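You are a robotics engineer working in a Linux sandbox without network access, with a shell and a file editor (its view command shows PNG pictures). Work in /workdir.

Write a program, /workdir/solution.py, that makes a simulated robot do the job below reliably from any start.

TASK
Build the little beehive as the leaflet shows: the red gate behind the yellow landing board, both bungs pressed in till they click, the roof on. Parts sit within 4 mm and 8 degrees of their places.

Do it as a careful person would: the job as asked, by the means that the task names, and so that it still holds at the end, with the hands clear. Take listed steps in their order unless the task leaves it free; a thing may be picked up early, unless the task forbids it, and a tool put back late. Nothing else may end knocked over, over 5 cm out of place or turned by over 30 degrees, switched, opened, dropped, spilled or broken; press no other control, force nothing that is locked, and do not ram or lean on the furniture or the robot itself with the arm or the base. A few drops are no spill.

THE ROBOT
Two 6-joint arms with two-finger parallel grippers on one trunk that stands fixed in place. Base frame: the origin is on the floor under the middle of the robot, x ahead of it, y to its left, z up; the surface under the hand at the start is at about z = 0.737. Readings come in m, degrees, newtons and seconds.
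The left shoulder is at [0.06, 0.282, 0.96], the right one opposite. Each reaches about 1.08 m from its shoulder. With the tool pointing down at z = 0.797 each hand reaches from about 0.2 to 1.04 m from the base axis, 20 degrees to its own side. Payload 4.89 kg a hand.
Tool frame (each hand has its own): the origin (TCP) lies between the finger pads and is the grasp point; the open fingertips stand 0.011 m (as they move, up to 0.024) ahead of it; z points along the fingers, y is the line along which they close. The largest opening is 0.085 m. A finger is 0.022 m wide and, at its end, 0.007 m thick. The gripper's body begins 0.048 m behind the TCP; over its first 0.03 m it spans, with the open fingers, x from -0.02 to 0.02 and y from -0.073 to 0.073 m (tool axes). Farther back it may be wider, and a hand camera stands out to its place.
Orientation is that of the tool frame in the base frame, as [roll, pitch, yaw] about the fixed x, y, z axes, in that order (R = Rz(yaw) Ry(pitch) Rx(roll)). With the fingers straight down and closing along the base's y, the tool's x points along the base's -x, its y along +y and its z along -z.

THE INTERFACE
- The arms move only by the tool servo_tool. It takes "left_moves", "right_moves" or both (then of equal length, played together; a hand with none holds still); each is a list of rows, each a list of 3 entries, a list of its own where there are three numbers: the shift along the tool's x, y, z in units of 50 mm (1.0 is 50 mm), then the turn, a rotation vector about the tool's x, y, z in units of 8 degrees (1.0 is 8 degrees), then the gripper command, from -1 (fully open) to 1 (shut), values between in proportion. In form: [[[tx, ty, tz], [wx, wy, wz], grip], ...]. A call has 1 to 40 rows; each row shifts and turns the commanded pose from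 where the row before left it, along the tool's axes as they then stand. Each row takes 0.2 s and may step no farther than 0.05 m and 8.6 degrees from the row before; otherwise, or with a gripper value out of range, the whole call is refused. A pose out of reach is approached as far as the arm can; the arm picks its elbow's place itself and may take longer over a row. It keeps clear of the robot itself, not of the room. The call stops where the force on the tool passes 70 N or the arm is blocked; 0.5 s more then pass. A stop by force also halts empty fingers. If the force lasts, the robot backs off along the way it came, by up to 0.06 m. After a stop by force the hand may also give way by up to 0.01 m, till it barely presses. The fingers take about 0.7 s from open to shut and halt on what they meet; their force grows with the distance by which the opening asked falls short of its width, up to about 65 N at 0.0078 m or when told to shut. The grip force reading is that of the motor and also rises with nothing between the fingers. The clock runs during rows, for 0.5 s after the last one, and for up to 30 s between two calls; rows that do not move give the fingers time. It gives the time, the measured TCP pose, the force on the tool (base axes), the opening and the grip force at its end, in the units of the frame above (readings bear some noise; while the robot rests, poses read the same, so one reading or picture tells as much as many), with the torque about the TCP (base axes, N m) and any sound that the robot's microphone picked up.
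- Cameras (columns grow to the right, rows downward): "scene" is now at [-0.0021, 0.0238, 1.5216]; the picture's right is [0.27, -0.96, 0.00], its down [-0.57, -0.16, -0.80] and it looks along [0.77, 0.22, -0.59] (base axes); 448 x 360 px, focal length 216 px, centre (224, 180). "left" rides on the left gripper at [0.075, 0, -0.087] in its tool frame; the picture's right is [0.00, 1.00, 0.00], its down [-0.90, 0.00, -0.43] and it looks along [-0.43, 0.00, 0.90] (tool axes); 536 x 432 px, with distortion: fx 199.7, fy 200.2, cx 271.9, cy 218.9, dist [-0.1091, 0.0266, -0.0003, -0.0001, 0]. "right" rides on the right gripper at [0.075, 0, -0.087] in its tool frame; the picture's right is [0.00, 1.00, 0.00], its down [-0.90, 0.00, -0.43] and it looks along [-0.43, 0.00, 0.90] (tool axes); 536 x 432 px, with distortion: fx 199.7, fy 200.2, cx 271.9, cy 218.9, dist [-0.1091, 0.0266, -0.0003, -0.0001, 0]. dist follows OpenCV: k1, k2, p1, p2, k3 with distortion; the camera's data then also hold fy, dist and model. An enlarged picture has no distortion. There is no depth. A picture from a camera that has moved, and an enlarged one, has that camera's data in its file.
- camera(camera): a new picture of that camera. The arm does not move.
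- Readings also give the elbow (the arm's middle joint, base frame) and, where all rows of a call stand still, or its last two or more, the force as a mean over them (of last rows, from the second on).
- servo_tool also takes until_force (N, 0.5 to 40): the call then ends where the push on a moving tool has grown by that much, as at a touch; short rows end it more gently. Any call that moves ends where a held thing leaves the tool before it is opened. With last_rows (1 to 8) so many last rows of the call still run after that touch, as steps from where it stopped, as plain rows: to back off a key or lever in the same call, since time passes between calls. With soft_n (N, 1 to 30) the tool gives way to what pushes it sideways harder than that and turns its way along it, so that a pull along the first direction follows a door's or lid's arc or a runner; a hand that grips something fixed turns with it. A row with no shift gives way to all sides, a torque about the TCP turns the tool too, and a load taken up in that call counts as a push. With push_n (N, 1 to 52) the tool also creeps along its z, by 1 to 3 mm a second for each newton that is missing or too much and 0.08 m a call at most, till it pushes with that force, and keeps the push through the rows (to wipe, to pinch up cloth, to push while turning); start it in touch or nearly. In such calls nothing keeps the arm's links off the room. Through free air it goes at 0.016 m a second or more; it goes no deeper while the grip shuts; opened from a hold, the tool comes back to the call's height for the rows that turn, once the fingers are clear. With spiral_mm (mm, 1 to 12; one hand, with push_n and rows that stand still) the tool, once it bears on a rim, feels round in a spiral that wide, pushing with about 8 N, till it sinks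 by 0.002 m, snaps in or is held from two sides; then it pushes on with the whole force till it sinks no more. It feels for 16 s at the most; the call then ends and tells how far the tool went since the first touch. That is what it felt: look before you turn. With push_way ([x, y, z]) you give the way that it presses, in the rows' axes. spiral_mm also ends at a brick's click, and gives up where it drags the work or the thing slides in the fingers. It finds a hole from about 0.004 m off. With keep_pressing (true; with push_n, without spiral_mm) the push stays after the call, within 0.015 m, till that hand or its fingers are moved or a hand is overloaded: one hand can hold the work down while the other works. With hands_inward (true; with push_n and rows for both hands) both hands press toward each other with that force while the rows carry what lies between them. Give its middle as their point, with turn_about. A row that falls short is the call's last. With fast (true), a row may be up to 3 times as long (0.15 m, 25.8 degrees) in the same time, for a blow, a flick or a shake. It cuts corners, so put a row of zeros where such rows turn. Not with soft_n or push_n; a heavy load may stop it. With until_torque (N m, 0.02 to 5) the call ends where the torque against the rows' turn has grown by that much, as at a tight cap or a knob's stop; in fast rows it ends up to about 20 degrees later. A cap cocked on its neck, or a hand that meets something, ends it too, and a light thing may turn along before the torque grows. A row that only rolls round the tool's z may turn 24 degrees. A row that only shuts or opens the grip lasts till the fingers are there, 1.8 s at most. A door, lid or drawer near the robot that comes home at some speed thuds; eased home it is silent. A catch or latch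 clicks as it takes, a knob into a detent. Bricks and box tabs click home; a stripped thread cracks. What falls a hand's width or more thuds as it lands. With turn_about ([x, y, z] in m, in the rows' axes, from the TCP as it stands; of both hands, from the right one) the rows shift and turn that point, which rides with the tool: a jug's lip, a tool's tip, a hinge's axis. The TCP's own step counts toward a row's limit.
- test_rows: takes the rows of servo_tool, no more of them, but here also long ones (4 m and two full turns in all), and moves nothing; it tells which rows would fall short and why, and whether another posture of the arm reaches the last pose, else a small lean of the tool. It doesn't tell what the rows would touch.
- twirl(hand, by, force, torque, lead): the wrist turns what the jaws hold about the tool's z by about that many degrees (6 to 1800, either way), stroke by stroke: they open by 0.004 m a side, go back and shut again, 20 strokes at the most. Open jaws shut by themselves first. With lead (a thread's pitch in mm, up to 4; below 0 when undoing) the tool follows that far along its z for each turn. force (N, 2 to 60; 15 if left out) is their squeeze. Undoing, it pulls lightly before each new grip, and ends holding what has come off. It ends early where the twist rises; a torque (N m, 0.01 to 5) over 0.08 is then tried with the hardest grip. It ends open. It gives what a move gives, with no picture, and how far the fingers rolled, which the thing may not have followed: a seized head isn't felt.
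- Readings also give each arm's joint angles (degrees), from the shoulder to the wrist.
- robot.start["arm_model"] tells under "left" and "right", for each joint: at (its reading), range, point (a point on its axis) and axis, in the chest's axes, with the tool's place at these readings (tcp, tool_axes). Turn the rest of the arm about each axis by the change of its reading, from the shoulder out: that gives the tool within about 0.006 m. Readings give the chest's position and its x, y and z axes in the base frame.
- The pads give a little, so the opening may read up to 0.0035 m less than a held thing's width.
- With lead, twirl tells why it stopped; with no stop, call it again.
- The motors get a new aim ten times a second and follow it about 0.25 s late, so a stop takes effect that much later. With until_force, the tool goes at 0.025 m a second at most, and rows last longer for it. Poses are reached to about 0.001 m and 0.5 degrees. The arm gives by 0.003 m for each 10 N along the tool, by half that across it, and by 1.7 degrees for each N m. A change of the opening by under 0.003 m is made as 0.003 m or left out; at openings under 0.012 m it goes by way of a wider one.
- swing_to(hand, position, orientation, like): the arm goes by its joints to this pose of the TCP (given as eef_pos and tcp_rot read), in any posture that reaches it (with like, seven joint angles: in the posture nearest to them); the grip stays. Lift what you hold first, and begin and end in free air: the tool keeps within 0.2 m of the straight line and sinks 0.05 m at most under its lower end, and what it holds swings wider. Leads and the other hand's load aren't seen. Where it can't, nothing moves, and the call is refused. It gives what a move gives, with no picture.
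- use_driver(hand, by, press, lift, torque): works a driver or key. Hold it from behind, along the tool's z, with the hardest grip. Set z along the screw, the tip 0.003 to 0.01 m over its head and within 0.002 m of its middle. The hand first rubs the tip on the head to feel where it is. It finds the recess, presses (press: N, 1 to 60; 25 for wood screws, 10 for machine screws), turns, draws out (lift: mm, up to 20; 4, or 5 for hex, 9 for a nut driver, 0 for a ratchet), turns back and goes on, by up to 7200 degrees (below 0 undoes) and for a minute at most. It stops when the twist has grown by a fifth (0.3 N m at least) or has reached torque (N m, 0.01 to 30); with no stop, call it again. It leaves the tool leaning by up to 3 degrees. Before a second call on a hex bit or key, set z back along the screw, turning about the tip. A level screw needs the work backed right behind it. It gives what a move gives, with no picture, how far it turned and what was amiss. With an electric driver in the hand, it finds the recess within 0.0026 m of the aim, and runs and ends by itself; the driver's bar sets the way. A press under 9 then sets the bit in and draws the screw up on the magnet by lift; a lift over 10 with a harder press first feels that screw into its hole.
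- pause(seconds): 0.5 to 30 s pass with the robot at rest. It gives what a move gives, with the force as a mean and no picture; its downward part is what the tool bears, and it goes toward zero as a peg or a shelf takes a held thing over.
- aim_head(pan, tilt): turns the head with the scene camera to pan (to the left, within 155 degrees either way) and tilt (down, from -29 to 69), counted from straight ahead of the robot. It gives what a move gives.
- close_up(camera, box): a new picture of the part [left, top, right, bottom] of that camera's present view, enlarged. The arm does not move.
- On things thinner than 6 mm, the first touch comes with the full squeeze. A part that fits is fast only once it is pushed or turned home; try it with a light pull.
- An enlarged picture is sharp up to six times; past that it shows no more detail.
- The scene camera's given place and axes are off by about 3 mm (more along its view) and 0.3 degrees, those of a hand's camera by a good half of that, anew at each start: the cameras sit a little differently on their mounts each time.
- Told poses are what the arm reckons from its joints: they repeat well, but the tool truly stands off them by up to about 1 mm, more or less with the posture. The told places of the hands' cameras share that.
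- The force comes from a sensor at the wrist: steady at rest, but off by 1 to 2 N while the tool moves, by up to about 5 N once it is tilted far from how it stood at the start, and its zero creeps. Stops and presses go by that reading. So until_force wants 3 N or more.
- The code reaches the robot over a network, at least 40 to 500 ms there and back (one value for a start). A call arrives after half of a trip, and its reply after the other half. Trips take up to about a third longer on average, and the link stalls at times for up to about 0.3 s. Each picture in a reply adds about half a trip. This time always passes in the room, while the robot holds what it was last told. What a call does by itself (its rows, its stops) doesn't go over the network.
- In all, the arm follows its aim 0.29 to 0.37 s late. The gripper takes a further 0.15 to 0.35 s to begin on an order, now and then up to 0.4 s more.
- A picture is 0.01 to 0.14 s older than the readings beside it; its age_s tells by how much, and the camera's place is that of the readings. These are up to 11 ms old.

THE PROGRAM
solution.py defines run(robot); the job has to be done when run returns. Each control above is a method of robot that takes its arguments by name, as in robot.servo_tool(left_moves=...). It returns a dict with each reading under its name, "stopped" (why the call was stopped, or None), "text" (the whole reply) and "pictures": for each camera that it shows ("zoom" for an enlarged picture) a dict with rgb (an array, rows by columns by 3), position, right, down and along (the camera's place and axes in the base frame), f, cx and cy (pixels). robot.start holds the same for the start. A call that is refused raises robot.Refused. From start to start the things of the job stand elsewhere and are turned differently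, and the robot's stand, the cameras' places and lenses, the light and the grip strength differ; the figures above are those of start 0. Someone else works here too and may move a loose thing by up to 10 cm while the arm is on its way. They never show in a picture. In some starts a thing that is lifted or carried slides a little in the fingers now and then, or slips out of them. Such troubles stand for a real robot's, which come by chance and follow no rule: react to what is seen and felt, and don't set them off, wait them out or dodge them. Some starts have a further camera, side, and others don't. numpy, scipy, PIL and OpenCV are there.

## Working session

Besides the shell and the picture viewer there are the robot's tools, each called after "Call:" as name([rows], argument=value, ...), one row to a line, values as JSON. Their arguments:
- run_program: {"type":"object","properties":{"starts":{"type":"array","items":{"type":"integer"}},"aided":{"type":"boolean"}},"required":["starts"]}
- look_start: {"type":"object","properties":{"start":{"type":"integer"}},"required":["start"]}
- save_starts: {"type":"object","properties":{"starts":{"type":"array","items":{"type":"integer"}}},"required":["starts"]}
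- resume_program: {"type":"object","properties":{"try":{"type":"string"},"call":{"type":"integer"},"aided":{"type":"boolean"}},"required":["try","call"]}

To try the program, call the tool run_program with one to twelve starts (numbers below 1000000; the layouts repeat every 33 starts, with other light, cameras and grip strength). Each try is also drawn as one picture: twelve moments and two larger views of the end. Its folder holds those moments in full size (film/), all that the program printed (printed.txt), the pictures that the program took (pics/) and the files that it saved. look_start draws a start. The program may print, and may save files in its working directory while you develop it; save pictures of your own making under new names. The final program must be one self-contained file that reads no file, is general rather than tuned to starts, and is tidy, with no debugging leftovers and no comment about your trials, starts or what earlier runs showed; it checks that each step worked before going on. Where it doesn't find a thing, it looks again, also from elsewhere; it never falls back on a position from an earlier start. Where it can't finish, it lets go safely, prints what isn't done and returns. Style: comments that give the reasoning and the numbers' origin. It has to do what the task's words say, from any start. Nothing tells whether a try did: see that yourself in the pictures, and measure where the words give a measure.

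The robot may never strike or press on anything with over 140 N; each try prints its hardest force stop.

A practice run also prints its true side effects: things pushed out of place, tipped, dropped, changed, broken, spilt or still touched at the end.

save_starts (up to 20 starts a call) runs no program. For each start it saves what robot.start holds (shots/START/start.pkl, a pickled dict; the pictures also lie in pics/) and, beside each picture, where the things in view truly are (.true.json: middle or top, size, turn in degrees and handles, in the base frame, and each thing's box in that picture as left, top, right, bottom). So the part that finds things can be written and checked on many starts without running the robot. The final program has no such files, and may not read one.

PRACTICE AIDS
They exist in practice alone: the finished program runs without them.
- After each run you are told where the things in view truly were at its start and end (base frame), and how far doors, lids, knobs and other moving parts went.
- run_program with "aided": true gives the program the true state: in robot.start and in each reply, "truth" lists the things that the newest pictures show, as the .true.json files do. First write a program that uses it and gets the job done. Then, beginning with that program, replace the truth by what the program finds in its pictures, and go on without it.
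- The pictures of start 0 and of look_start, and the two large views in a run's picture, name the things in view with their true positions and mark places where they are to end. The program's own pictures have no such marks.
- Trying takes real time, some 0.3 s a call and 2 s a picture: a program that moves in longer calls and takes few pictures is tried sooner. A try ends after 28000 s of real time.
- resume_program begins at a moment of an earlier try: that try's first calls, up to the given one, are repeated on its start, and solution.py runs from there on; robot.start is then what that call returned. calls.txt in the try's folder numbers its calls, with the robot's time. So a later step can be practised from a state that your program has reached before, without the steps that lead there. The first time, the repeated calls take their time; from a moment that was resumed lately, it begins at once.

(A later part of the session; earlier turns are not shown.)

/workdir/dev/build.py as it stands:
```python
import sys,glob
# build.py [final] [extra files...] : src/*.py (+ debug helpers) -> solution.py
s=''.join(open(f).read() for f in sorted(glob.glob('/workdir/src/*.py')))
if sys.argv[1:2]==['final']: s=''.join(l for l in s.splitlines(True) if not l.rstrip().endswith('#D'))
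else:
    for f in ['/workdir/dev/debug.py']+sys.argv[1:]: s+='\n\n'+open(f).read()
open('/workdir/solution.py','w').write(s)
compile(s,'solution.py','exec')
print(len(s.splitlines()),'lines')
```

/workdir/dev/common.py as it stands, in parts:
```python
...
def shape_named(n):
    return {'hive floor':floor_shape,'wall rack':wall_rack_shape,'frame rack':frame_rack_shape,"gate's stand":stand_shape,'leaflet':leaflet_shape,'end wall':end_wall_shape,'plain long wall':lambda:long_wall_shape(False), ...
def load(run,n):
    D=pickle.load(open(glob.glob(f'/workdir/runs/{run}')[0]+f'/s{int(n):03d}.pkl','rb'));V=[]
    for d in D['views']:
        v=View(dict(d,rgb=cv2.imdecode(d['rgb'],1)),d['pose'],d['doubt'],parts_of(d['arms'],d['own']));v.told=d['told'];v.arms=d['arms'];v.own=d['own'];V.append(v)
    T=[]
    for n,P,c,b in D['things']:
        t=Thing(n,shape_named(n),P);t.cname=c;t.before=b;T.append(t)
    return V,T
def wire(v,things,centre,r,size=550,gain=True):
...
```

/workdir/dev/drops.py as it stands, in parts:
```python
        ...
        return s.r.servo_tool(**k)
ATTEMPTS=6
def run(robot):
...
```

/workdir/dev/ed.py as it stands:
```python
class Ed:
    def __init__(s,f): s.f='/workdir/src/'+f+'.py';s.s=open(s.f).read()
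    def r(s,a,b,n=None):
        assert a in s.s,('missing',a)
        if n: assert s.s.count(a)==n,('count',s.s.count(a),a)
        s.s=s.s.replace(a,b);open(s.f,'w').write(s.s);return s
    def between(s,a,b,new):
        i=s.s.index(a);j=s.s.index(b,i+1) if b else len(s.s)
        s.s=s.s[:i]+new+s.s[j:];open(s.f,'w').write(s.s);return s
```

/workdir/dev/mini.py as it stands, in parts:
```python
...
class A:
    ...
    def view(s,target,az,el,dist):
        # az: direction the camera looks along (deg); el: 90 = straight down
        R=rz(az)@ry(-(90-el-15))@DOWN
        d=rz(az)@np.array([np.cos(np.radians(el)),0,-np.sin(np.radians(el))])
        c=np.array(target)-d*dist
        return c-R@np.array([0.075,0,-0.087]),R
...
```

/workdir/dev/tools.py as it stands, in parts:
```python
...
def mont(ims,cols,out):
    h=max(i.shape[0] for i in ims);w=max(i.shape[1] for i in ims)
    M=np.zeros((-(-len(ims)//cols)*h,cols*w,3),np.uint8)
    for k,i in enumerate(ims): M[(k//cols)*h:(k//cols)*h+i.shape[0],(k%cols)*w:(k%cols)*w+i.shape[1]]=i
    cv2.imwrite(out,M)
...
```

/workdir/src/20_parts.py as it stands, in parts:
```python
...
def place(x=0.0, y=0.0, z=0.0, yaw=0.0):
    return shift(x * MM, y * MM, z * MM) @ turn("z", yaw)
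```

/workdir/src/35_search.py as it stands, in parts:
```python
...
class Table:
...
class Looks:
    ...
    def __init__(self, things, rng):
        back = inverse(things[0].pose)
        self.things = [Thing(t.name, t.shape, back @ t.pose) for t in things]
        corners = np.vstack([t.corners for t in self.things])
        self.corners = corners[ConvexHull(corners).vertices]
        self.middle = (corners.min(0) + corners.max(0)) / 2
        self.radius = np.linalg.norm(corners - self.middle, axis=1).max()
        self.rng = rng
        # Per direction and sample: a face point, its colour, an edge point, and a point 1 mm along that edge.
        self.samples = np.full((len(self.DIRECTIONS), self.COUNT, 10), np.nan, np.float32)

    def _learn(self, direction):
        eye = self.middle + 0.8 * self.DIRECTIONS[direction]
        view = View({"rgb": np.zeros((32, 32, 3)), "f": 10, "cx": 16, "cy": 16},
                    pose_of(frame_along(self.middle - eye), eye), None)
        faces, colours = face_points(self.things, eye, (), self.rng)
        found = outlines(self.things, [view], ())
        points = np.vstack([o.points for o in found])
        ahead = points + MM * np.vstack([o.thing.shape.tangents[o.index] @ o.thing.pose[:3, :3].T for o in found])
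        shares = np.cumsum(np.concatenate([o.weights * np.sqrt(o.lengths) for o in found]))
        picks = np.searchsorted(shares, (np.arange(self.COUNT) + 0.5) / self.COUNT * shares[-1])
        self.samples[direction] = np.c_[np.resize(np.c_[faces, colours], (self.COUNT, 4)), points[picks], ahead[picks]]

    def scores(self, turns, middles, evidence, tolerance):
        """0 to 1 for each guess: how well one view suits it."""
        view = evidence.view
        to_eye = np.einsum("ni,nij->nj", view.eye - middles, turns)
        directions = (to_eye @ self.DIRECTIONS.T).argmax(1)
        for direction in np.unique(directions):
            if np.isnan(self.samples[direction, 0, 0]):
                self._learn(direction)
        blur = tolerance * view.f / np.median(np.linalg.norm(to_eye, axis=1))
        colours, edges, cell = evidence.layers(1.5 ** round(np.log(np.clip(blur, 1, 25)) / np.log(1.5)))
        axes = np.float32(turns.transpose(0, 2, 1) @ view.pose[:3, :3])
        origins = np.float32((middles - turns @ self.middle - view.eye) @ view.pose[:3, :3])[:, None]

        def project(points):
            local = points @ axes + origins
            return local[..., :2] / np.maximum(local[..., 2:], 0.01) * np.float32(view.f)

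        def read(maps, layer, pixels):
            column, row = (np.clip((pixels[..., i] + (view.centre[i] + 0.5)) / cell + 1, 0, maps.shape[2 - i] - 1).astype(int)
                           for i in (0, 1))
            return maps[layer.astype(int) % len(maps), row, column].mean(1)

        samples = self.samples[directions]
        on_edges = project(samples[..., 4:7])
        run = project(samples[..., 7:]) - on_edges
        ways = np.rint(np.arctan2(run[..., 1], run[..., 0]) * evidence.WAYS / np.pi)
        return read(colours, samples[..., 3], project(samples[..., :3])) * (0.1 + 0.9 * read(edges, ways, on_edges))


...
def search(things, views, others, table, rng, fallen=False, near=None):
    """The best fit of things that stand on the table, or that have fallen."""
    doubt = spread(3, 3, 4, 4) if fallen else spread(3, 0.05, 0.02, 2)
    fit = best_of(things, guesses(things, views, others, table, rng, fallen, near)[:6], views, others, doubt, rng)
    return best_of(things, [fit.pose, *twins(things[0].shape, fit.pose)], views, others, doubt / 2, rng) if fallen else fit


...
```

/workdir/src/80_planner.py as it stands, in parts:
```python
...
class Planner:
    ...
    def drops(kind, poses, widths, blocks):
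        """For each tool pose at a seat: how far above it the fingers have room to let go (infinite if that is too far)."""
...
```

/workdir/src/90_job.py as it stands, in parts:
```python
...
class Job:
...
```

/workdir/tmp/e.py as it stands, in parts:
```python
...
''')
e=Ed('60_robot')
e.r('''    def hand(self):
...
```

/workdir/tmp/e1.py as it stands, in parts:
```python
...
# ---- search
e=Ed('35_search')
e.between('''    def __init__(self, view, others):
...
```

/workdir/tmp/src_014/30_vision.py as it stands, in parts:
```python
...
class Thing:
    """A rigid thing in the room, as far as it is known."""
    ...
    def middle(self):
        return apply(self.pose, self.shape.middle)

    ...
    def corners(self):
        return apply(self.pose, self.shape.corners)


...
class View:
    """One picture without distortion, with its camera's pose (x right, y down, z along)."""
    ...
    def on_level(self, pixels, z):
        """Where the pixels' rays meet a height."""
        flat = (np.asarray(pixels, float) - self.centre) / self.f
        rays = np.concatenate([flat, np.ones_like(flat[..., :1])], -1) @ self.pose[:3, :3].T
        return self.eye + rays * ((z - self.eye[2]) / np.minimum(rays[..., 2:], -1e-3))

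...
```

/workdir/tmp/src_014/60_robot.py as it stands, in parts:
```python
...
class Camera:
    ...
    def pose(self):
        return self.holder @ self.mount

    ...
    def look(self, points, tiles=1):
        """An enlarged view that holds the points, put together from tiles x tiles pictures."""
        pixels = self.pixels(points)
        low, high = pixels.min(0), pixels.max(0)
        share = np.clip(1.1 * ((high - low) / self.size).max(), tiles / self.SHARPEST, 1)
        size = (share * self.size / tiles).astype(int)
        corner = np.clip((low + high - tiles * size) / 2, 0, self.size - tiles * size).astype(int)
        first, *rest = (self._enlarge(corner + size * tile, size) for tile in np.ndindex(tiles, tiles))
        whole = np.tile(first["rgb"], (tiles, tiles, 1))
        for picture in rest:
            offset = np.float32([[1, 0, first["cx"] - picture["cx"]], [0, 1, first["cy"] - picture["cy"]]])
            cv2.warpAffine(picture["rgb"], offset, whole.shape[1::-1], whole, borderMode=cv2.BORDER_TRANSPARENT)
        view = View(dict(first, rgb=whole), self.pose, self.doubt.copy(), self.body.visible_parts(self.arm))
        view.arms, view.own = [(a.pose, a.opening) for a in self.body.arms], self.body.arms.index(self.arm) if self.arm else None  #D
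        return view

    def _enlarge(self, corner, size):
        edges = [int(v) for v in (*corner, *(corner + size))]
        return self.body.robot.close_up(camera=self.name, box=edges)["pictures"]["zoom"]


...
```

```bash
cd /workdir && cat > tmp/s1.py <<'E'
exec(open('/workdir/dev/common.py').read())
ims=[]
for run,n,name,near in (('014_start17',45,'frame',(.85,-.12)),('014_start19',5,'gate',None),('014_start19',7,'gate',None),('013_start19',5,'gate',None)):
    V,T=load(run,n);c=[t for t in T if t.name==name and t.cname is None]
    g=c[0] if c else Thing(name,shape_named(name),place());T=[t for t in T if t is not g]
    z=[t for t in T if t.name=='hive floor'][0].pose[2,3];tb=Table(V[0],z)
    if near is None:near=g.middle[:2] if c else None
    print(run,n,len(V),near)
    if near is None:continue
    t0=time.time();f=search([g],V,T,tb,np.random.default_rng(0),True,np.r_[near,z]);g.pose=f.pose
    print(time.time()-t0,g.middle*1000,g.corners[:,2].min()-z)
    ims+=[wire(v,[g],g.middle,int(v.f*.1/np.linalg.norm(v.eye-g.middle)),300) for v in V]
mont(ims,4,'/workdir/tmp/m.png')
E
OMP_NUM_THREADS=1 python3 tmp/s1.py
```

```text
014_start17 45 2 (0.85, -0.12)
[0|2] search frame [(0.27, 0.09), (0.27, 0.09), (0.25, 0.08), (0.24, 0.08), (0.34, 0.14), (0.24, 0.07)]
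[0|3] search frame [(0.34, 0.14), (0.41, 0.17), (0.41, 0.16), (0.36, 0.15)]
2.285924196243286 [ 904.58 -212.23  954.74] 0.17428137157546109
014_start19 5 2 [0.56 0.19]
[0|4] search gate [(0.66, 0.28), (0.58, 0.23), (0.71, 0.27), (0.59, 0.22), (0.63, 0.27), (0.55, 0.19)]
[0|5] search gate [(0.68, 0.29), (0.55, 0.19), (0.71, 0.27), (0.6, 0.25)]
1.880927562713623 [554.59 195.5  760.51] -0.001561154605074444
014_start19 7 2 [0.56 0.19]
[0|6] search gate [(0.93, 0.24), (0.96, 0.23), (0.87, 0.22), (0.99, 0.21), (0.96, 0.22), (0.86, 0.23)]
[0|6] search gate [(0.93, 0.24), (0.78, 0.18), (0.77, 0.18), (0.87, 0.23)]
1.76513671875 [547.24 205.49 774.54] 0.021789861274236544
013_start19 5 1 [0.56 0.21]
[0|7] search gate [(0.0, 0.0), (0.0, 0.0), (0.0, 0.0), (0.0, 0.0), (0.0, 0.0), (0.0, 0.0)]
[0|7] search gate [(0.0, 0.0), (0.0, 0.0), (0.0, 0.0), (0.0, 0.0)]
0.9768455028533936 [1042.92  140.68  766.91] 5.551115123125783e-16
```

View /workdir/tmp/m.png

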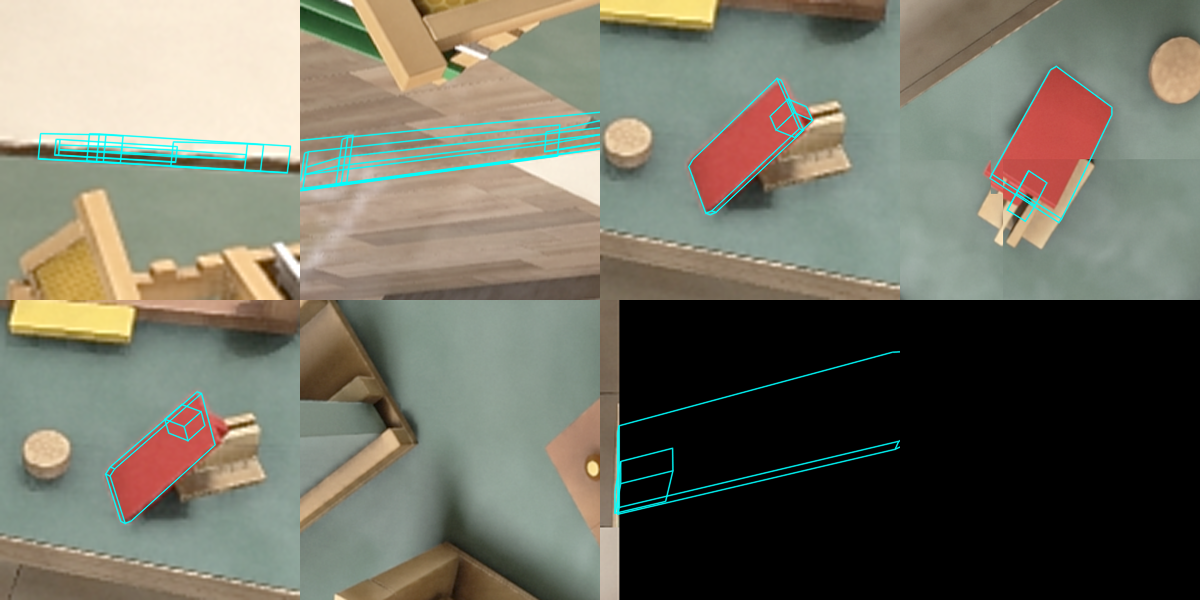

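```bash
cd /workdir && grep -n "close_up" runs/014_start19/calls.txt | sed -n 19,30p | cut -c1-160; ls runs/014_start19/pics | head -70 | tr '\n' ' '; for f in $(ls runs/014_start19/pics/*zoom*.json | sed -n 21,28p); do python3 -c "
import json,sys;d=json.load(open('$f'));print({k:d[k] for k in d if k not in('position','right','down')})"; done
```

```text
26:26 36.2 s close_up
27:27 36.3 s close_up
29:29 48.7 s close_up
30:30 48.9 s close_up
31:31 49.0 s close_up
32:32 49.1 s close_up
35:35 59.2 s close_up
36:36 59.3 s close_up
37:37 59.4 s close_up
38:38 59.5 s close_up
41:41 67.5 s close_up
42:42 67.6 s close_up
000_left.json 000_left.png 000_right.json 000_right.png 000_scene.json 000_scene.png 002_zoom.json 002_zoom.png 005_zoom.json 005_zoom.png 006_zoom.json 006_zoom.png 007_zoom.json 007_zoom.png 008_zoom.json 008_zoom.png 009_zoom.json 009_zoom.png 010_zoom.json 010_zoom.png 012_zoom.json 012_zoom.png 013_zoom.json 013_zoom.png 015_zoom.json 015_zoom.png 018_zoom.json 018_zoom.png 022_zoom.json 022_zoom.png 025_zoom.json 025_zoom.png 026_zoom.json 026_zoom.png 027_zoom.json 027_zoom.png 028_zoom.json 028_zoom.png 029_zoom.json 029_zoom.png 030_zoom.json 030_zoom.png 031_zoom.json 031_zoom.png 032_zoom.json 032_zoom.png 035_zoom.json 035_zoom.png 036_zoom.json 036_zoom.png 037_zoom.json 037_zoom.png 038_zoom.json 038_zoom.png 042_zoom.json 042_zoom.png 043_zoom.json 043_zoom.png 044_zoom.json 044_zoom.png 045_zoom.json 045_zoom.png 049_zoom.json 049_zoom.png 050_zoom.json 050_zoom.png 051_zoom.json 051_zoom.png 052_zoom.json 052_zoom.png {'along': [0.4733, -0.1946, -0.8592], 'f': 524.4, 'cx': 592.1, 'cy': 644.2, 'age_s': 0.03}
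{'along': [0.4735, -0.1948, -0.859], 'f': 546.2, 'cx': 601.3, 'cy': 243.8, 'age_s': 0.017}
{'along': [0.4736, -0.1948, -0.8589], 'f': 524.4, 'cx': 81.3, 'cy': 644.2, 'age_s': 0.027}
{'along': [0.4736, -0.1949, -0.8589], 'f': 574.8, 'cx': 70.0, 'cy': 244.8, 'age_s': 0.037}
{'along': [0.4559, -0.2138, -0.864], 'f': 521.2, 'cx': 583.1, 'cy': 640.1, 'age_s': 0.018}
{'along': [0.4559, -0.2138, -0.864], 'f': 544.7, 'cx': 592.9, 'cy': 239.3, 'age_s': 0.028}
{'along': [0.456, -0.2138, -0.864], 'f': 521.2, 'cx': 72.2, 'cy': 640.1, 'age_s': 0.038}
{'along': [0.456, -0.2138, -0.864], 'f': 569.7, 'cx': 60.6, 'cy': 239.8, 'age_s': 0.025}
```

```bash
cd /workdir && cat > tmp/e3.py <<'E'
import sys;sys.path.insert(0,'/workdir/dev')
from ed import Ed
e=Ed('60_robot')
e.between('        first, *rest = (self._enlarge','        view = View(','''        pictures = [self._enlarge(corner + size * tile, size) for tile in np.ndindex(tiles, tiles)]
        first = pictures[0]
        whole = np.zeros_like(np.tile(first["rgb"], (tiles, tiles, 1)))
        for picture in pictures:
            k = first["f"] / picture["f"]  # with a distorting lens the tiles come at different scales
            warp = np.array([[k, 0, first["cx"] - k * picture["cx"]], [0, k, first["cy"] - k * picture["cy"]]])
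            cv2.warpAffine(picture["rgb"], warp, whole.shape[1::-1], whole, borderMode=cv2.BORDER_TRANSPARENT)
''')
e.r('''        first = pictures[0]
        whole = np.zeros_like(np.tile(first["rgb"], (tiles, tiles, 1)))
        for picture in pictures:''','''        height, width = first["rgb"].shape[:2]
        whole = cv2.copyMakeBorder(first["rgb"], 0, (tiles - 1) * height, 0, (tiles - 1) * width, cv2.BORDER_CONSTANT)
        for picture in rest:''',1).r('pictures = [self._enlarge(corner + size * tile, size) for tile in np.ndindex(tiles, tiles)]','first, *rest = (self._enlarge(corner + size * tile, size) for tile in np.ndindex(tiles, tiles))',1)
e=Ed('35_search')
e.r('''np.nan, np.float32)
''','''np.nan, np.float32)
        self.breadths = np.zeros(len(self.DIRECTIONS))
''',1)
e.r('''points[picks], ahead[picks]]
''','''points[picks], ahead[picks]]
        self.breadths[direction] = ConvexHull(self.corners @ view.pose[:3, :2]).volume / self.radius ** 2
''',1)
e.r('''        """0 to 1 for each guess: how well one view suits it."""''','''        """For each guess: how well one view suits it. Seen edge on, a board suits any line, so that counts less."""''',1)
e.r('''        return read(colours, samples[..., 3], project(samples[..., :3])) * (0.1 + 0.9 * read(edges, ways, on_edges))''',
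'''        return (read(colours, samples[..., 3], project(samples[..., :3])) * (0.1 + 0.9 * read(edges, ways, on_edges))
                * np.minimum(self.breadths[directions], 1) ** 0.5)''',1)
s=open('/workdir/dev/drops.py').read()
s=s.replace('ATTEMPTS=6','''ATTEMPTS=5
_lo,_lr=Job.look_over,Job.look_round
def look_over(self,p):
    self._n+=1
    if self._n<=2:_lo(self,p)
def look_round(self):
    self._n=0;_lr(self)
Job.look_over,Job.look_round=look_over,look_round''')
open('/workdir/dev/drops.py','w').write(s)
E
python3 tmp/e3.py; python3 dev/build.py dev/drops.py; OMP_NUM_THREADS=1 python3 tmp/s1.py 2>&1 | head -4
```

```text
2601 lines
014_start17 45 2 (0.85, -0.12)
[0|2] search frame [(0.8, 0.75), (0.81, 0.76), (0.81, 0.76), (0.81, 0.76), (0.81, 0.76), (0.81, 0.76)]
[0|2] search frame [(0.81, 0.76), (0.54, 0.33), (0.54, 0.33), (0.81, 0.76)]
2.1743569374084473 [ 839.93 -176.43  876.08] 0.06461810222668707
```

Call:
run_program(starts=[52,42,50,33,34,36])

```text
start 52: the program ran to its end; ended at 1610 s after 846 calls; force stops 0; side effects: none; picture: runs/015_start52/film.png
truly, at the start (base frame, m): hive floor middle [0.753, 0.283, 0.811], turned -79.0 degrees; end wall middle [0.687, 0.006, 0.806], turned -85.0 degrees; end wall middle [0.7, -0.129, 0.806], turned -85.0 degrees; plain long wall middle [0.649, -0.066, 0.806], turned -85.0 degrees; numbered long wall middle [0.6, -0.07, 0.806], turned -85.0 degrees; entrance gate middle [0.557, 0.196, 0.765], turned 36.0 degrees; wax frame middle [0.792, 0.078, 0.817], turned -50.0 degrees; wax frame middle [0.813, 0.052, 0.817], turned -50.0 degrees; wax frame middle [0.835, 0.026, 0.817], turned -50.0 degrees; wax frame middle [0.857, 0.0, 0.817], turned -50.0 degrees; wax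 frame middle [0.879, -0.026, 0.817], turned -50.0 degrees; queen excluder middle [0.899, -0.051, 0.811], turned -50.0 degrees; syrup feeder middle [0.925, -0.082, 0.817], turned -50.0 degrees; crown board middle [0.575, 0.557, 0.752], turned -79.0 degrees; hive roof middle [0.777, 0.619, 0.782], turned -84.0 degrees; cork bung middle [0.578, 0.368, 0.75], turned 25.0 degrees
truly, at the end (base frame, m): hive floor middle [0.736, 0.423, 0.811], turned -88.0 degrees; end wall middle [0.747, 0.538, 0.816], turned -178.0 degrees; end wall middle [0.755, 0.309, 0.816], turned -178.0 degrees; plain long wall middle [0.812, 0.427, 0.816], turned -88.0 degrees; numbered long wall middle [0.686, 0.42, 0.816], turned -88.0 degrees; entrance gate middle [0.672, 0.46, 0.803], turned -88.0 degrees; wax frame middle [0.747, 0.51, 0.823], turned 93.0 degrees; wax frame middle [0.749, 0.479, 0.823], turned -87.0 degrees; wax frame middle [0.751, 0.448, 0.823], turned 93.0 degrees; wax frame middle [0.751, 0.418, 0.823], turned -87.0 degrees; wax frame middle [0.753, 0.399, 0.837], turned -87.0 degrees; queen excluder middle [0.752, 0.324, 0.876], turned -102.0 degrees; syrup feeder middle [0.745, 0.23, 0.789], turned 92.0 degrees; crown board middle [0.752, 0.425, 0.896], turned -88.0 degrees; hive roof middle [0.78, 0.701, 0.782], turned -85.0 degrees; cork bung middle [0.578, 0.368, 0.75], turned 25.0 degrees
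Setback: the gate cannot be taken as planned
drop 7 frame
Setback: the frame slipped out of the fingers
drop 9 frame
Setback: the frame slipped out of the fingers
drop 10 excluder
Setback: the excluder slipped out of the fingers
Setback: the excluder has not been found
Setback: the excluder has not been found
Setback: the excluder has not been found
Setback: the excluder has not been found
FAILED 10
drop 11 feeder
Setback: the feeder slipped out of the fingers
Setback: the feeder does not go in
Setback: the feeder does not go in
Setback: the feeder does not go in
Setback: the feeder does not go in
FAILED 11
drop 12 crown board
Setback: the crown board is not where it was
Setback: the crown board slipped out of the fingers
Setback: the crown board does not go in
Setback: the right arm has no free way
Setback: the right arm has no free way
FAILED 12
Setback: the right arm has no free way

start 42: the program ran to its end; ended at 604 s after 283 calls; force stops 0; side effects: hive front on the floor; picture: runs/015_start42/film.png
truly, at the start (base frame, m): hive floor middle [0.895, 0.16, 0.814], turned 86.0 degrees; end wall middle [0.719, -0.077, 0.808], turned -86.0 degrees; end wall middle [0.728, -0.213, 0.808], turned -86.0 degrees; plain long wall middle [0.679, -0.148, 0.808], turned -86.0 degrees; numbered long wall middle [0.63, -0.151, 0.808], turned -86.0 degrees; entrance gate middle [0.742, 0.114, 0.796], turned -112.0 degrees; wax frame middle [0.899, -0.019, 0.82], turned -99.0 degrees; wax frame middle [0.893, -0.052, 0.82], turned -99.0 degrees; wax frame middle [0.888, -0.086, 0.82], turned -99.0 degrees; wax frame middle [0.882, -0.12, 0.82], turned -99.0 degrees; wax frame middle [0.877, -0.153, 0.82], turned -99.0 degrees; queen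 excluder middle [0.871, -0.185, 0.814], turned -99.0 degrees; syrup feeder middle [0.865, -0.224, 0.82], turned -99.0 degrees; crown board middle [0.697, 0.522, 0.755], turned -97.0 degrees; hive roof middle [0.905, 0.479, 0.784], turned -93.0 degrees; cork bung middle [0.622, 0.275, 0.753], turned -105.0 degrees
truly, at the end (base frame, m): hive floor middle [0.895, 0.16, 0.814], turned 86.0 degrees; end wall middle [0.871, 0.047, 0.819], turned -4.0 degrees; end wall middle [0.887, 0.274, 0.819], turned -4.0 degrees; plain long wall middle [0.818, 0.164, 0.818], turned 86.0 degrees; numbered long wall middle [0.243, -0.126, 0.039], turned -112.0 degrees; entrance gate middle [0.743, 0.114, 0.796], turned -109.0 degrees; wax frame middle [0.899, -0.019, 0.82], turned -99.0 degrees; wax frame middle [0.893, -0.052, 0.82], turned -99.0 degrees; wax frame middle [0.888, -0.086, 0.82], turned -99.0 degrees; wax frame middle [0.882, -0.12, 0.82], turned -99.0 degrees; wax frame middle [0.877, -0.153, 0.82], turned -99.0 degrees; queen excluder middle [0.871, -0.185, 0.814], turned -99.0 degrees; syrup feeder middle [0.865, -0.224, 0.82], turned -99.0 degrees; crown board middle [0.697, 0.522, 0.755], turned -97.0 degrees; hive roof middle [0.905, 0.479, 0.784], turned -93.0 degrees; cork bung middle [0.622, 0.275, 0.753], turned -105.0 degrees
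drop 2 plain long wall
Setback: the plain long wall slipped out of the fingers
drop 3 numbered long wall
Setback: the numbered long wall slipped out of the fingers
Setback: the numbered long wall has not been found
Setback: the numbered long wall has not been found
Setback: the numbered long wall has not been found
Setback: the numbered long wall has not been found
FAILED 3

start 50: the program ran to its end; ended at 1303 s after 642 calls; force stops 0; side effects: none; picture: runs/015_start50/film.png
truly, at the start (base frame, m): hive floor middle [0.86, 0.069, 0.802], turned -12.0 degrees; end wall middle [0.721, -0.212, 0.797], turned -95.0 degrees; end wall middle [0.708, -0.348, 0.797], turned -95.0 degrees; plain long wall middle [0.67, -0.276, 0.797], turned -95.0 degrees; numbered long wall middle [0.621, -0.271, 0.797], turned -95.0 degrees; entrance gate middle [0.647, -0.034, 0.784], turned -99.0 degrees; wax frame middle [0.837, -0.167, 0.808], turned -77.0 degrees; wax frame middle [0.845, -0.2, 0.808], turned -77.0 degrees; wax frame middle [0.853, -0.233, 0.808], turned -77.0 degrees; wax frame middle [0.861, -0.266, 0.808], turned -77.0 degrees; wax frame middle [0.869, -0.299, 0.808], turned -77.0 degrees; queen excluder middle [0.876, -0.33, 0.802], turned -77.0 degrees; syrup feeder middle [0.885, -0.369, 0.808], turned -77.0 degrees; crown board middle [0.699, 0.379, 0.743], turned -95.0 degrees; hive roof middle [0.923, 0.348, 0.773], turned -96.0 degrees; cork bung middle [0.689, 0.153, 0.741], turned -153.0 degrees
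truly, at the end (base frame, m): hive floor middle [0.835, 0.053, 0.802], turned -29.0 degrees; end wall middle [0.742, 0.122, 0.807], turned -119.0 degrees; end wall middle [0.942, 0.011, 0.807], turned -119.0 degrees; plain long wall middle [0.871, 0.12, 0.807], turned -29.0 degrees; numbered long wall middle [0.81, 0.009, 0.807], turned -29.0 degrees; entrance gate middle [0.769, 0.017, 0.794], turned -29.0 degrees; wax frame middle [0.764, 0.107, 0.814], turned -29.0 degrees; wax frame middle [0.791, 0.092, 0.814], turned -29.0 degrees; wax frame middle [0.819, 0.079, 0.814], turned -29.0 degrees; wax frame middle [0.846, 0.063, 0.814], turned 151.0 degrees; wax frame middle [0.873, 0.049, 0.814], turned -29.0 degrees; queen excluder middle [0.891, 0.037, 0.808], turned -29.0 degrees; syrup feeder middle [0.912, 0.027, 0.814], turned -29.0 degrees; crown board middle [0.842, 0.067, 0.876], turned 151.0 degrees; hive roof middle [0.842, 0.066, 0.896], turned -29.0 degrees; cork bung middle [0.908, 0.031, 0.876], turned -173.0 degrees
drop 8 frame
Setback: the frame slipped out of the fingers
drop 12 crown board
Setback: the crown board slipped out of the fingers
Setback: the hive floor has not been found
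Setback: the hive floor has not been found
drop 14 bung
Setback: the bung slipped out of the fingers
drop 15 roof
Setback: the roof slipped out of the fingers

start 33: the program ran to its end; ended at 1192 s after 733 calls; force stops 0; side effects: none; picture: runs/015_start33/film.png
truly, at the start (base frame, m): hive floor middle [0.782, 0.174, 0.805], turned -88.0 degrees; end wall middle [0.682, -0.053, 0.8], turned -79.0 degrees; end wall middle [0.707, -0.186, 0.8], turned -79.0 degrees; plain long wall middle [0.651, -0.128, 0.8], turned -79.0 degrees; numbered long wall middle [0.602, -0.137, 0.8], turned -79.0 degrees; entrance gate middle [0.637, 0.066, 0.787], turned -68.0 degrees; wax frame middle [0.889, -0.007, 0.811], turned -91.0 degrees; wax frame middle [0.888, -0.041, 0.811], turned -91.0 degrees; wax frame middle [0.888, -0.075, 0.811], turned -91.0 degrees; wax frame middle [0.887, -0.109, 0.811], turned -91.0 degrees; wax frame middle [0.887, -0.143, 0.811], turned -91.0 degrees; queen excluder middle [0.886, -0.175, 0.805], turned -91.0 degrees; syrup feeder middle [0.886, -0.215, 0.811], turned -91.0 degrees; crown board middle [0.591, 0.485, 0.746], turned -84.0 degrees; hive roof middle [0.823, 0.52, 0.776], turned -79.0 degrees; cork bung middle [0.631, 0.314, 0.744], turned -86.0 degrees
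truly, at the end (base frame, m): hive floor middle [0.782, 0.175, 0.805], turned -88.0 degrees; end wall middle [0.794, 0.289, 0.81], turned -178.0 degrees; end wall middle [0.8, 0.062, 0.81], turned 2.0 degrees; plain long wall middle [0.858, 0.179, 0.81], turned -88.0 degrees; numbered long wall middle [0.732, 0.175, 0.81], turned -88.0 degrees; entrance gate middle [0.717, 0.214, 0.797], turned -88.0 degrees; wax frame middle [0.795, 0.264, 0.817], turned -88.0 degrees; wax frame middle [0.796, 0.233, 0.817], turned -88.0 degrees; wax frame middle [0.797, 0.202, 0.817], turned -88.0 degrees; wax frame middle [0.797, 0.171, 0.817], turned -88.0 degrees; wax frame middle [0.798, 0.14, 0.817], turned -88.0 degrees; queen excluder middle [0.798, 0.119, 0.811], turned -88.0 degrees; syrup feeder middle [0.801, 0.096, 0.817], turned -88.0 degrees; crown board middle [0.796, 0.177, 0.879], turned 92.0 degrees; hive roof middle [0.823, 0.52, 0.776], turned -79.0 degrees; cork bung middle [0.629, 0.331, 0.744], turned -80.0 degrees
Setback: the hands do not see the kit where the head saw it
drop 2 plain long wall
Setback: the plain long wall slipped out of the fingers
drop 3 numbered long wall
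Setback: the numbered long wall slipped out of the fingers
drop 4 gate
Setback: the gate slipped out of the fingers
drop 7 frame
Setback: the frame slipped out of the fingers
drop 9 frame
Setback: the frame slipped out of the fingers
drop 11 feeder
Setback: the feeder slipped out of the fingers
drop 12 crown board
Setback: the crown board slipped out of the fingers
Setback: the crown board slipped out of the fingers
Setback: the fingers missed the crown board
drop 13 bung
Setback: no arm can bring the bung to its place
Setback: no arm can bring the bung to its place
Setback: no arm can bring the bung to its place
Setback: the bung slipped out of the fingers
Setback: the bung does not sit right
FAILED 13

start 34: the program ran to its end; ended at 399 s after 172 calls; force stops 0; side effects: none; picture: runs/015_start34/film.png
truly, at the start (base frame, m): hive floor middle [0.796, 0.231, 0.82], turned -4.0 degrees; end wall middle [0.658, -0.049, 0.814], turned -82.0 degrees; end wall middle [0.677, -0.184, 0.814], turned -82.0 degrees; plain long wall middle [0.623, -0.122, 0.814], turned -82.0 degrees; numbered long wall middle [0.574, -0.129, 0.814], turned -82.0 degrees; entrance gate middle [0.646, 0.067, 0.802], turned -74.0 degrees; wax frame middle [0.823, 0.032, 0.826], turned -85.0 degrees; wax frame middle [0.826, -0.002, 0.826], turned -85.0 degrees; wax frame middle [0.829, -0.035, 0.826], turned -85.0 degrees; wax frame middle [0.831, -0.069, 0.826], turned -85.0 degrees; wax frame middle [0.834, -0.103, 0.826], turned -85.0 degrees; queen excluder middle [0.837, -0.135, 0.82], turned -85.0 degrees; syrup feeder middle [0.84, -0.175, 0.826], turned -85.0 degrees; crown board middle [0.625, 0.549, 0.761], turned -89.0 degrees; hive roof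 middle [0.822, 0.544, 0.79], turned -86.0 degrees; cork bung middle [0.615, 0.386, 0.759], turned -98.0 degrees
truly, at the end (base frame, m): hive floor middle [0.796, 0.231, 0.82], turned -4.0 degrees; end wall middle [0.682, 0.242, 0.914], turned 86.0 degrees; end wall middle [0.677, -0.184, 0.814], turned -82.0 degrees; plain long wall middle [0.623, -0.122, 0.814], turned -82.0 degrees; numbered long wall middle [0.574, -0.129, 0.814], turned -82.0 degrees; entrance gate middle [0.646, 0.067, 0.802], turned -74.0 degrees; wax frame middle [0.823, 0.032, 0.826], turned -85.0 degrees; wax frame middle [0.826, -0.002, 0.826], turned -85.0 degrees; wax frame middle [0.829, -0.035, 0.826], turned -85.0 degrees; wax frame middle [0.831, -0.069, 0.826], turned -85.0 degrees; wax frame middle [0.834, -0.103, 0.826], turned -85.0 degrees; queen excluder middle [0.837, -0.135, 0.82], turned -85.0 degrees; syrup feeder middle [0.84, -0.175, 0.826], turned -85.0 degrees; crown board middle [0.625, 0.549, 0.761], turned -89.0 degrees; hive roof middle [0.822, 0.544, 0.79], turned -86.0 degrees; cork bung middle [0.615, 0.386, 0.759], turned -98.0 degrees
drop 0 end wall
Setback: the end wall slipped out of the fingers
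Setback: the end wall is the other way round
Setback: the end wall is the other way round
Setback: the end wall is the other way round
Setback: the end wall is the other way round
FAILED 0

start 36: the program ran to its end; ended at 172 s after 108 calls; force stops 0; side effects: none; picture: runs/015_start36/film.png
truly, at the start (base frame, m): hive floor middle [0.782, 0.125, 0.803], turned -94.0 degrees; end wall middle [0.633, -0.114, 0.798], turned -102.0 degrees; end wall middle [0.605, -0.247, 0.798], turned -102.0 degrees; plain long wall middle [0.575, -0.172, 0.798], turned -102.0 degrees; numbered long wall middle [0.527, -0.162, 0.798], turned -102.0 degrees; entrance gate middle [0.571, 0.104, 0.738], turned -127.0 degrees; wax frame middle [0.782, -0.102, 0.809], turned -66.0 degrees; wax frame middle [0.796, -0.133, 0.809], turned -66.0 degrees; wax frame middle [0.809, -0.164, 0.809], turned -66.0 degrees; wax frame middle [0.823, -0.196, 0.809], turned -66.0 degrees; wax frame middle [0.837, -0.227, 0.809], turned -66.0 degrees; queen excluder middle [0.849, -0.256, 0.803], turned -66.0 degrees; syrup feeder middle [0.865, -0.293, 0.809], turned -66.0 degrees; crown board middle [0.662, 0.457, 0.744], turned -96.0 degrees; hive roof middle [0.861, 0.423, 0.774], turned -97.0 degrees; cork bung middle [0.67, 0.267, 0.742], turned -96.0 degrees
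truly, at the end (base frame, m): hive floor middle [0.782, 0.125, 0.803], turned -94.0 degrees; end wall middle [0.806, 0.237, 0.808], turned 176.0 degrees; end wall middle [0.705, -0.246, 0.741], turned -116.0 degrees; plain long wall middle [0.575, -0.172, 0.798], turned -102.0 degrees; numbered long wall middle [0.527, -0.162, 0.798], turned -102.0 degrees; entrance gate middle [0.571, 0.104, 0.738], turned -127.0 degrees; wax frame middle [0.782, -0.102, 0.809], turned -66.0 degrees; wax frame middle [0.796, -0.133, 0.809], turned -66.0 degrees; wax frame middle [0.809, -0.164, 0.809], turned -66.0 degrees; wax frame middle [0.824, -0.195, 0.809], turned -66.0 degrees; wax frame middle [0.837, -0.227, 0.809], turned -66.0 degrees; queen excluder middle [0.849, -0.256, 0.803], turned -66.0 degrees; syrup feeder middle [0.865, -0.293, 0.809], turned -66.0 degrees; crown board middle [0.662, 0.457, 0.744], turned -96.0 degrees; hive roof middle [0.861, 0.423, 0.774], turned -97.0 degrees; cork bung middle [0.67, 0.267, 0.742], turned -96.0 degrees
drop 1 end wall
Setback: the end wall slipped out of the fingers
Setback: no arm can bring the end wall to its place
Setback: no arm can bring the end wall to its place
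Setback: no arm can bring the end wall to its place
Setback: no arm can bring the end wall to its place
FAILED 1
```

```bash
cd /workdir && cat > dev/fl.sh <<'E'
#!/bin/bash
grep -E "DROP|find |route|SETBACK|FAILED|stock|still" /workdir/runs/$1/log.txt | awk -v s="${2:-0}" -v e="${3:-99999}" '{split(substr($1,2),a,"|"); if(a[1]>=s && a[1]<=e)print}' | sed "s/|[0-9]*\]//; s/^\[//; s/ \[('\(.\)[a-z]*', '[^']*')/ \1/; s/, ('\(.\)[a-z]*', '[^']*')/\1/g; s/  */ /g; s/SETBACK the/!/" | grep -v "slipped out" | cut -c1-110 | tr '\n' ';'; echo
E
chmod +x dev/fl.sh; dev/fl.sh 015_start33 0 100; echo; dev/fl.sh 015_start33 900;echo; dev/fl.sh 015_start50 700;echo; dev/fl.sh 015_start52 560 1100
```

```text
6 find wall rack True 0.79 None [ 644.71 -134.81 751.93] [-0. 0. 1.];6 find frame rack True 0.72 None [ 881.26 -124.71 800.96] [0. 0. 1.];6 find roof True 0.92 None [823.9 508.37 781.49] [ 0. -0. 1.];6 find hive floor True 0.83 None [779.52 164.58 810.96] [-0. -0. 1.];6 find crown board False 0.78 fallen None [597.08 480.37 745.79] [-0. 0.01 1. ];6 find leaflet True 0.85 None [1052.7 352.98 870.97] [0. 0. 1.];6 find gate's stand True 0.78 None [641.34 61.58 758. ] [-0. 0. 1.];6 find bung True 0.88 None [630.07 305.34 750.01] [ 0. -0. 1.];6 find bung True 0.83 None [637.35 136.3 750. ] [-0. 0. 1.];6 snap 3 stock;28 ! hands do not see the kit where the head saw it;32 still wall rack 0.38 2.7;32 still hive floor 0.41 2.35;32 find wall rack True 0.8 None [ 644.73 -134.82 751.93] [-0. 0. 1.];32 find hive floor True 0.84 None [779.37 164.65 810.96] [-0. -0. 1.];32 find crown board False 0.77 fallen None [596.01 479.61 747.16] [-0. 0. 1.];32 snap 4 stock;44 find crown board True 0.78 None [591.07 483.26 751.71] [0. 0. 1.];44 snap 5 stock;72 find wall rack True 0.82 None [ 649.65 -128.15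 746.13] [-0. 0. 1.];72 find frame rack True 0.75 None [ 886.68 -115.66 795.15] [ 0. -0. 1.];72 find roof True 0.93 None [822.25 519.25 775.67] [ 0. -0. 1.];72 find hive floor True 0.83 None [781.33 174.01 805.15] [0. 0. 1.];72 find crown board True 0.73 None [590.6 485.49 746.14] [ 0. -0. 1.];72 find leaflet True 0.85 None [1053.28 365.08 865.15] [ 0. -0. 1.];72 find gate's stand True 0.79 None [644.26 69.17 752.16] [ 0. -0. 1.];72 find bung True 0.84 None [639.13 144.39 744.13] [-0. -0. 1.];72 find bung True 0.82 None [629.65 313.9 744.15] [ 0. -0. 1.];72 snap 6 stock;72 route end wall 0.03 l];

938 route crown board 0.64 l];958 DROP at row 10 of 16;968 still bung 0.17 0.14;968 find crown board False 0.97 fallen None [646.59 326.04 762.44] [ 0.09 -0.09 0.99];968 find bung False 0.75 fallen None [649.98 336.1 749.16] [0.26 0.68 0.68];968 snap 81 stock;981 find crown board True 0.95 fallen None [643.37 324.11 766.11] [ 0.1 -0.1 0.99];981 find bung False 0.36 fallen None [765.82 184.11 919.24] [0.95 0.11 0.28];981 snap 82 stock;1003 find bung True 0.94 fallen None [639.52 144.42 743.69] [0.01 0. 1. ];1003 snap 83 stock;1010 route crown board 0.64 l];1026 find crown board True 0.86 None [653.37 337.53 746.2 ] [ 0. -0. 1.];1026 snap 85 stock;1026 route crown board 0.81 l];1038 ! fingers missed the crown board;1042 snap 87 stock;1042 route crown board 1.22 l];1085 SETBACK no arm can bring the bung to its place;1094 snap 92 stock;1094 SETBACK no arm can bring the bung to its place;1094 snap 93 stock;1094 SETBACK no arm can bring the bung to its place;1094 snap 94 stock;1094 route bung 4.08 l];1114 DROP at row 12 of 37;1124 still bung 0.03 0.13;1124 find bung True 0.86 None [628.92 163.82 744.16] [-0. 0. 1.];1124 find bung True 0.78 None [627.45 330.9 744.15] [0. 0. 1.];1124 snap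 96 stock;1124 route bung 0.16 l];1187 ! bung does not sit right;1187 FAILED;

702 route excluder 1.69 r];748 route feeder 1.44 r];797 route crown board 0.64 l];823 DROP at row 19 of 22;838 still hive floor 0.38 4.24;838 find hive floor False 0.3 None [834.17 53.5 802.31] [ 0. -0. 1.];838 find crown board False 0.78 fallen None [975.67 90.31 751.84] [-0.11 -0.09 -0.99];838 snap 63 stock;860 find hive floor False 0.21 None [834.18 53.24 802.64] [0. 0. 1.];860 find crown board True 0.94 fallen None [835.83 88.24 881.41] [ 0.04 -0. 1. ];860 snap 64 stock;891 find hive floor False 0.1 None [850.15 -47.54 802.24] [-0. -0. 1.];891 snap 65 stock;904 ! hive floor has not been found;904 find hive floor False 0.06 None [658.83 154.27 802.33] [ 0. -0. 1.];904 snap 66 stock;923 find hive floor False 0.02 None [ 723.9 -159.41 802.36] [-0. -0. 1.];923 snap 67 stock;947 find hive floor False 0.03 None [ 689.15 -109.65 802.32] [-0. -0. 1.];947 snap 68 stock;959 ! hive floor has not been found;959 find hive floor True 0.69 None [833.91 53.48 802.33] [-0. 0. 1.];959 snap 69 stock;959 route crown board 1.22 l];1004 route bung 0.33 l];1062 route bung 0.33 l];1080 DROP at row 0 of 28;1091 find bung True 1.0 None [687.39 154.67 741.33] [ 0. -0. 1.];1091 snap 80 stock;1091 route bung 0.33 l];1152 route roof 0.22 l];1167 DROP at row 14 of 17;1180 still hive floor 0.48 2.66;1180 find roof False 0.21 None [1009.92 111.03 772.83] [-0. -0. 1.];1180 find hive floor False 0.36 None [833.97 53.13 802.33] [ 0. -0. 1.];1180 snap 87 stock;1200 find roof True 0.81 fallen None [849.07 79.38 902.5 ] [-0.01 0.14 0.99];1200 find hive floor False 0.04 None [625.49 -14.9 802.3 ] [0. 0. 1.];1200 snap 88 stock;1231 find hive floor True 0.76 None [835.61 53.44 802.23] [ 0. -0. 1.];1231 snap 89 stock;1247 route roof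 0.22 l];

582 route frame 1.38 l];634 route frame 1.01 r];660 DROP at row 1 of 12;670 still frame rack 0.51 3.14;670 find frame False 0.6 fallen None [1164.4 -336.4 791.85] [-0.87 -0.38 0.31];670 snap 50 stock;689 find frame True 0.88 fallen None [870.01 -20.23 880.06] [0.1 0.67 0.73];689 snap 51 stock;702 route frame 2.3 r];748 route excluder 1.74 r];773 DROP at row 8 of 12;786 find excluder False 0.55 fallen None [1068.3 330.02 756.74] [-0.92 -0.06 0.38];786 snap 57 stock;801 find excluder False 0.3 fallen None [853.47 139.64 855.58] [0.52 0.85 0.09];801 snap 58 stock;822 find excluder False 0.3 fallen None [1202.77 184.95 810.69] [ 0.83 0. -0.56];822 snap 59 stock;832 ! excluder has not been found;832 find excluder False 0.61 fallen None [1062.85 332.49 756.02] [-0.86 0.01 -0.5 ];832 snap 60 stock;848 find excluder False 0.29 fallen None [881.04 268.14 886.78] [ 0.98 0.18 -0.1 ];848 snap 61 stock;870 find excluder False 0.17 None [1037.67 331.8 795.6 ] [-0. 0. 1.];870 snap 62 stock;880 ! excluder has not been found;880 find excluder False 0.59 fallen None [1073.2 334.63 754.4 ] [-0.94 0.03 0.35];880 snap 63 stock;898 find excluder False 0.34 fallen None [823.12 159.31 915.02] [0.07 1. 0.05];898 snap 64 stock;923 find excluder False 0.3 fallen None [1111.37 336.96 745.94] [-0.99 -0.1 0.08];923 snap 65 stock;935 ! excluder has not been found;935 find excluder False 0.59 fallen None [1069.98 333.87 756.49] [ 0.94 -0.04 0.35];935 snap 66 stock;950 find excluder False 0.27 fallen None [956.42 296.91 834.95] [0.94 0.17 0.29];950 snap 67 stock;976 find excluder False 0.3 fallen None [1164.17 191.9 827.45] [ 0.51 -0.22 -0.83];976 snap 68 stock;989 ! excluder has not been found;989 FAILED;989 route feeder 0.94 r];1008 DROP at row 1 of 12;1020 find feeder True 0.7 frame rack [925.41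 -80.03 816.4 ] [0.02 0.01 1. ];1020 snap 70 stock;1020 route feeder 0.94 r];
```

```bash
cd /workdir && cat > dev/sv.py <<'E'
exec(open('/workdir/dev/common.py').read())
# sv.py cols size run:n[:name|x,y,z[:radius]] ... all views of a snap round a point (default: middle of the last view), wire of named loose thing
ims=[]
for a in sys.argv[3:]:
    run,n,*o=a.split(':');V,T=load(run,n);G=[]
    z=[t for t in T if t.name=='leaflet'][0].pose[2,3]
    if o and o[0] and o[0][0].isalpha():
        G=[t for t in T if t.name.startswith(o[0])];G=[t for t in G if t.cname in(None,'left','right')] or G;c=G[0].middle
    elif o and o[0]:c=np.array([float(x) for x in o[0].split(',')])
    else:c=V[0].on_level([V[0].width/2,V[0].height/2],z+.06)
    r=float(o[1]) if len(o)>1 else .16
    ims+=[wire(v,G,c,int(v.f*r/np.linalg.norm(v.eye-c)),int(sys.argv[2])) for v in V]
mont(ims,int(sys.argv[1]),'/workdir/tmp/m.png')
E
dev/fl.sh 015_start34 60; dev/fl.sh 015_start42 150 450;  python3 dev/sv.py 3 400 015_start52:58::0.25 015_start34:8:end
```

```text
88 DROP at row 1 of 11;101 find end wall False 0.48 fallen None [1230.74 236.22 795.2 ] [-0.95 -0.13 -0.29];101 snap 6 stock;119 find end wall True 0.87 fallen None [689.83 -84.51 802.49] [0. 1. 0.];119 snap 7 stock;131 route end wall 6.35 rl];151 route end wall 3.03 rl];201 ! end wall is the other way round;209 snap 12 stock;209 route end wall 3.84 lr];258 ! end wall is the other way round;264 snap 16 stock;264 route end wall 3.8 rl];315 ! end wall is the other way round;323 snap 20 stock;323 route end wall 3.91 lr];380 ! end wall is the other way round;380 FAILED;
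158 route plain long wall 0.26 l];183 DROP at row 11 of 29;197 still bung 0.01 0.14;197 find plain long wall False 0.87 fallen None [728.92 241.69 762.38] [-0.03 -0.98 0.18];197 find bung False 0.55 fallen None [1219.31 -464.62 756.85] [ 0.55 -0.22 0.81];197 snap 14 stock;218 find plain long wall False 0.12 fallen None [779.82 -72.43 761.12] [-0.01 0.95 -0.3 ];218 find bung True 0.48 fallen None [836.5 -74.77 878.18] [-0.86 0.51 -0.01];218 snap 15 stock;250 find plain long wall True 0.96 fallen None [730.8 242.39 760.59] [-0.03 -0.98 0.17];250 snap 16 stock;265 route plain long wall 7.51 lr];285 route plain long wall 4.53 lr];343 route numbered long wall 3.25 l];368 DROP at row 7 of 32;382 still bung 0.5 0.12;382 find numbered long wall False 0.48 fallen None [1267.46 121.88 858.74] [-0.97 -0.19 0.13];382 find bung True 0.91 None [670.65 217.54 753.82] [-0. -0. 1.];382 snap 23 stock;401 find numbered long wall False 0.18 fallen None [ 759.39 -103.66 772.83] [-0.04 0.84 0.53];401 snap 24 stock;422 find numbered long wall False 0.15 None [1104.47 80.43 801.29] [ 0. -0. 1.];422 snap 25 stock;434 ! numbered long wall has not been found;434 find numbered long wall False 0.47 fallen None [1271.19 121.99 856.87] [-0.97 -0.18 0.13];434 snap 26 stock;
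```

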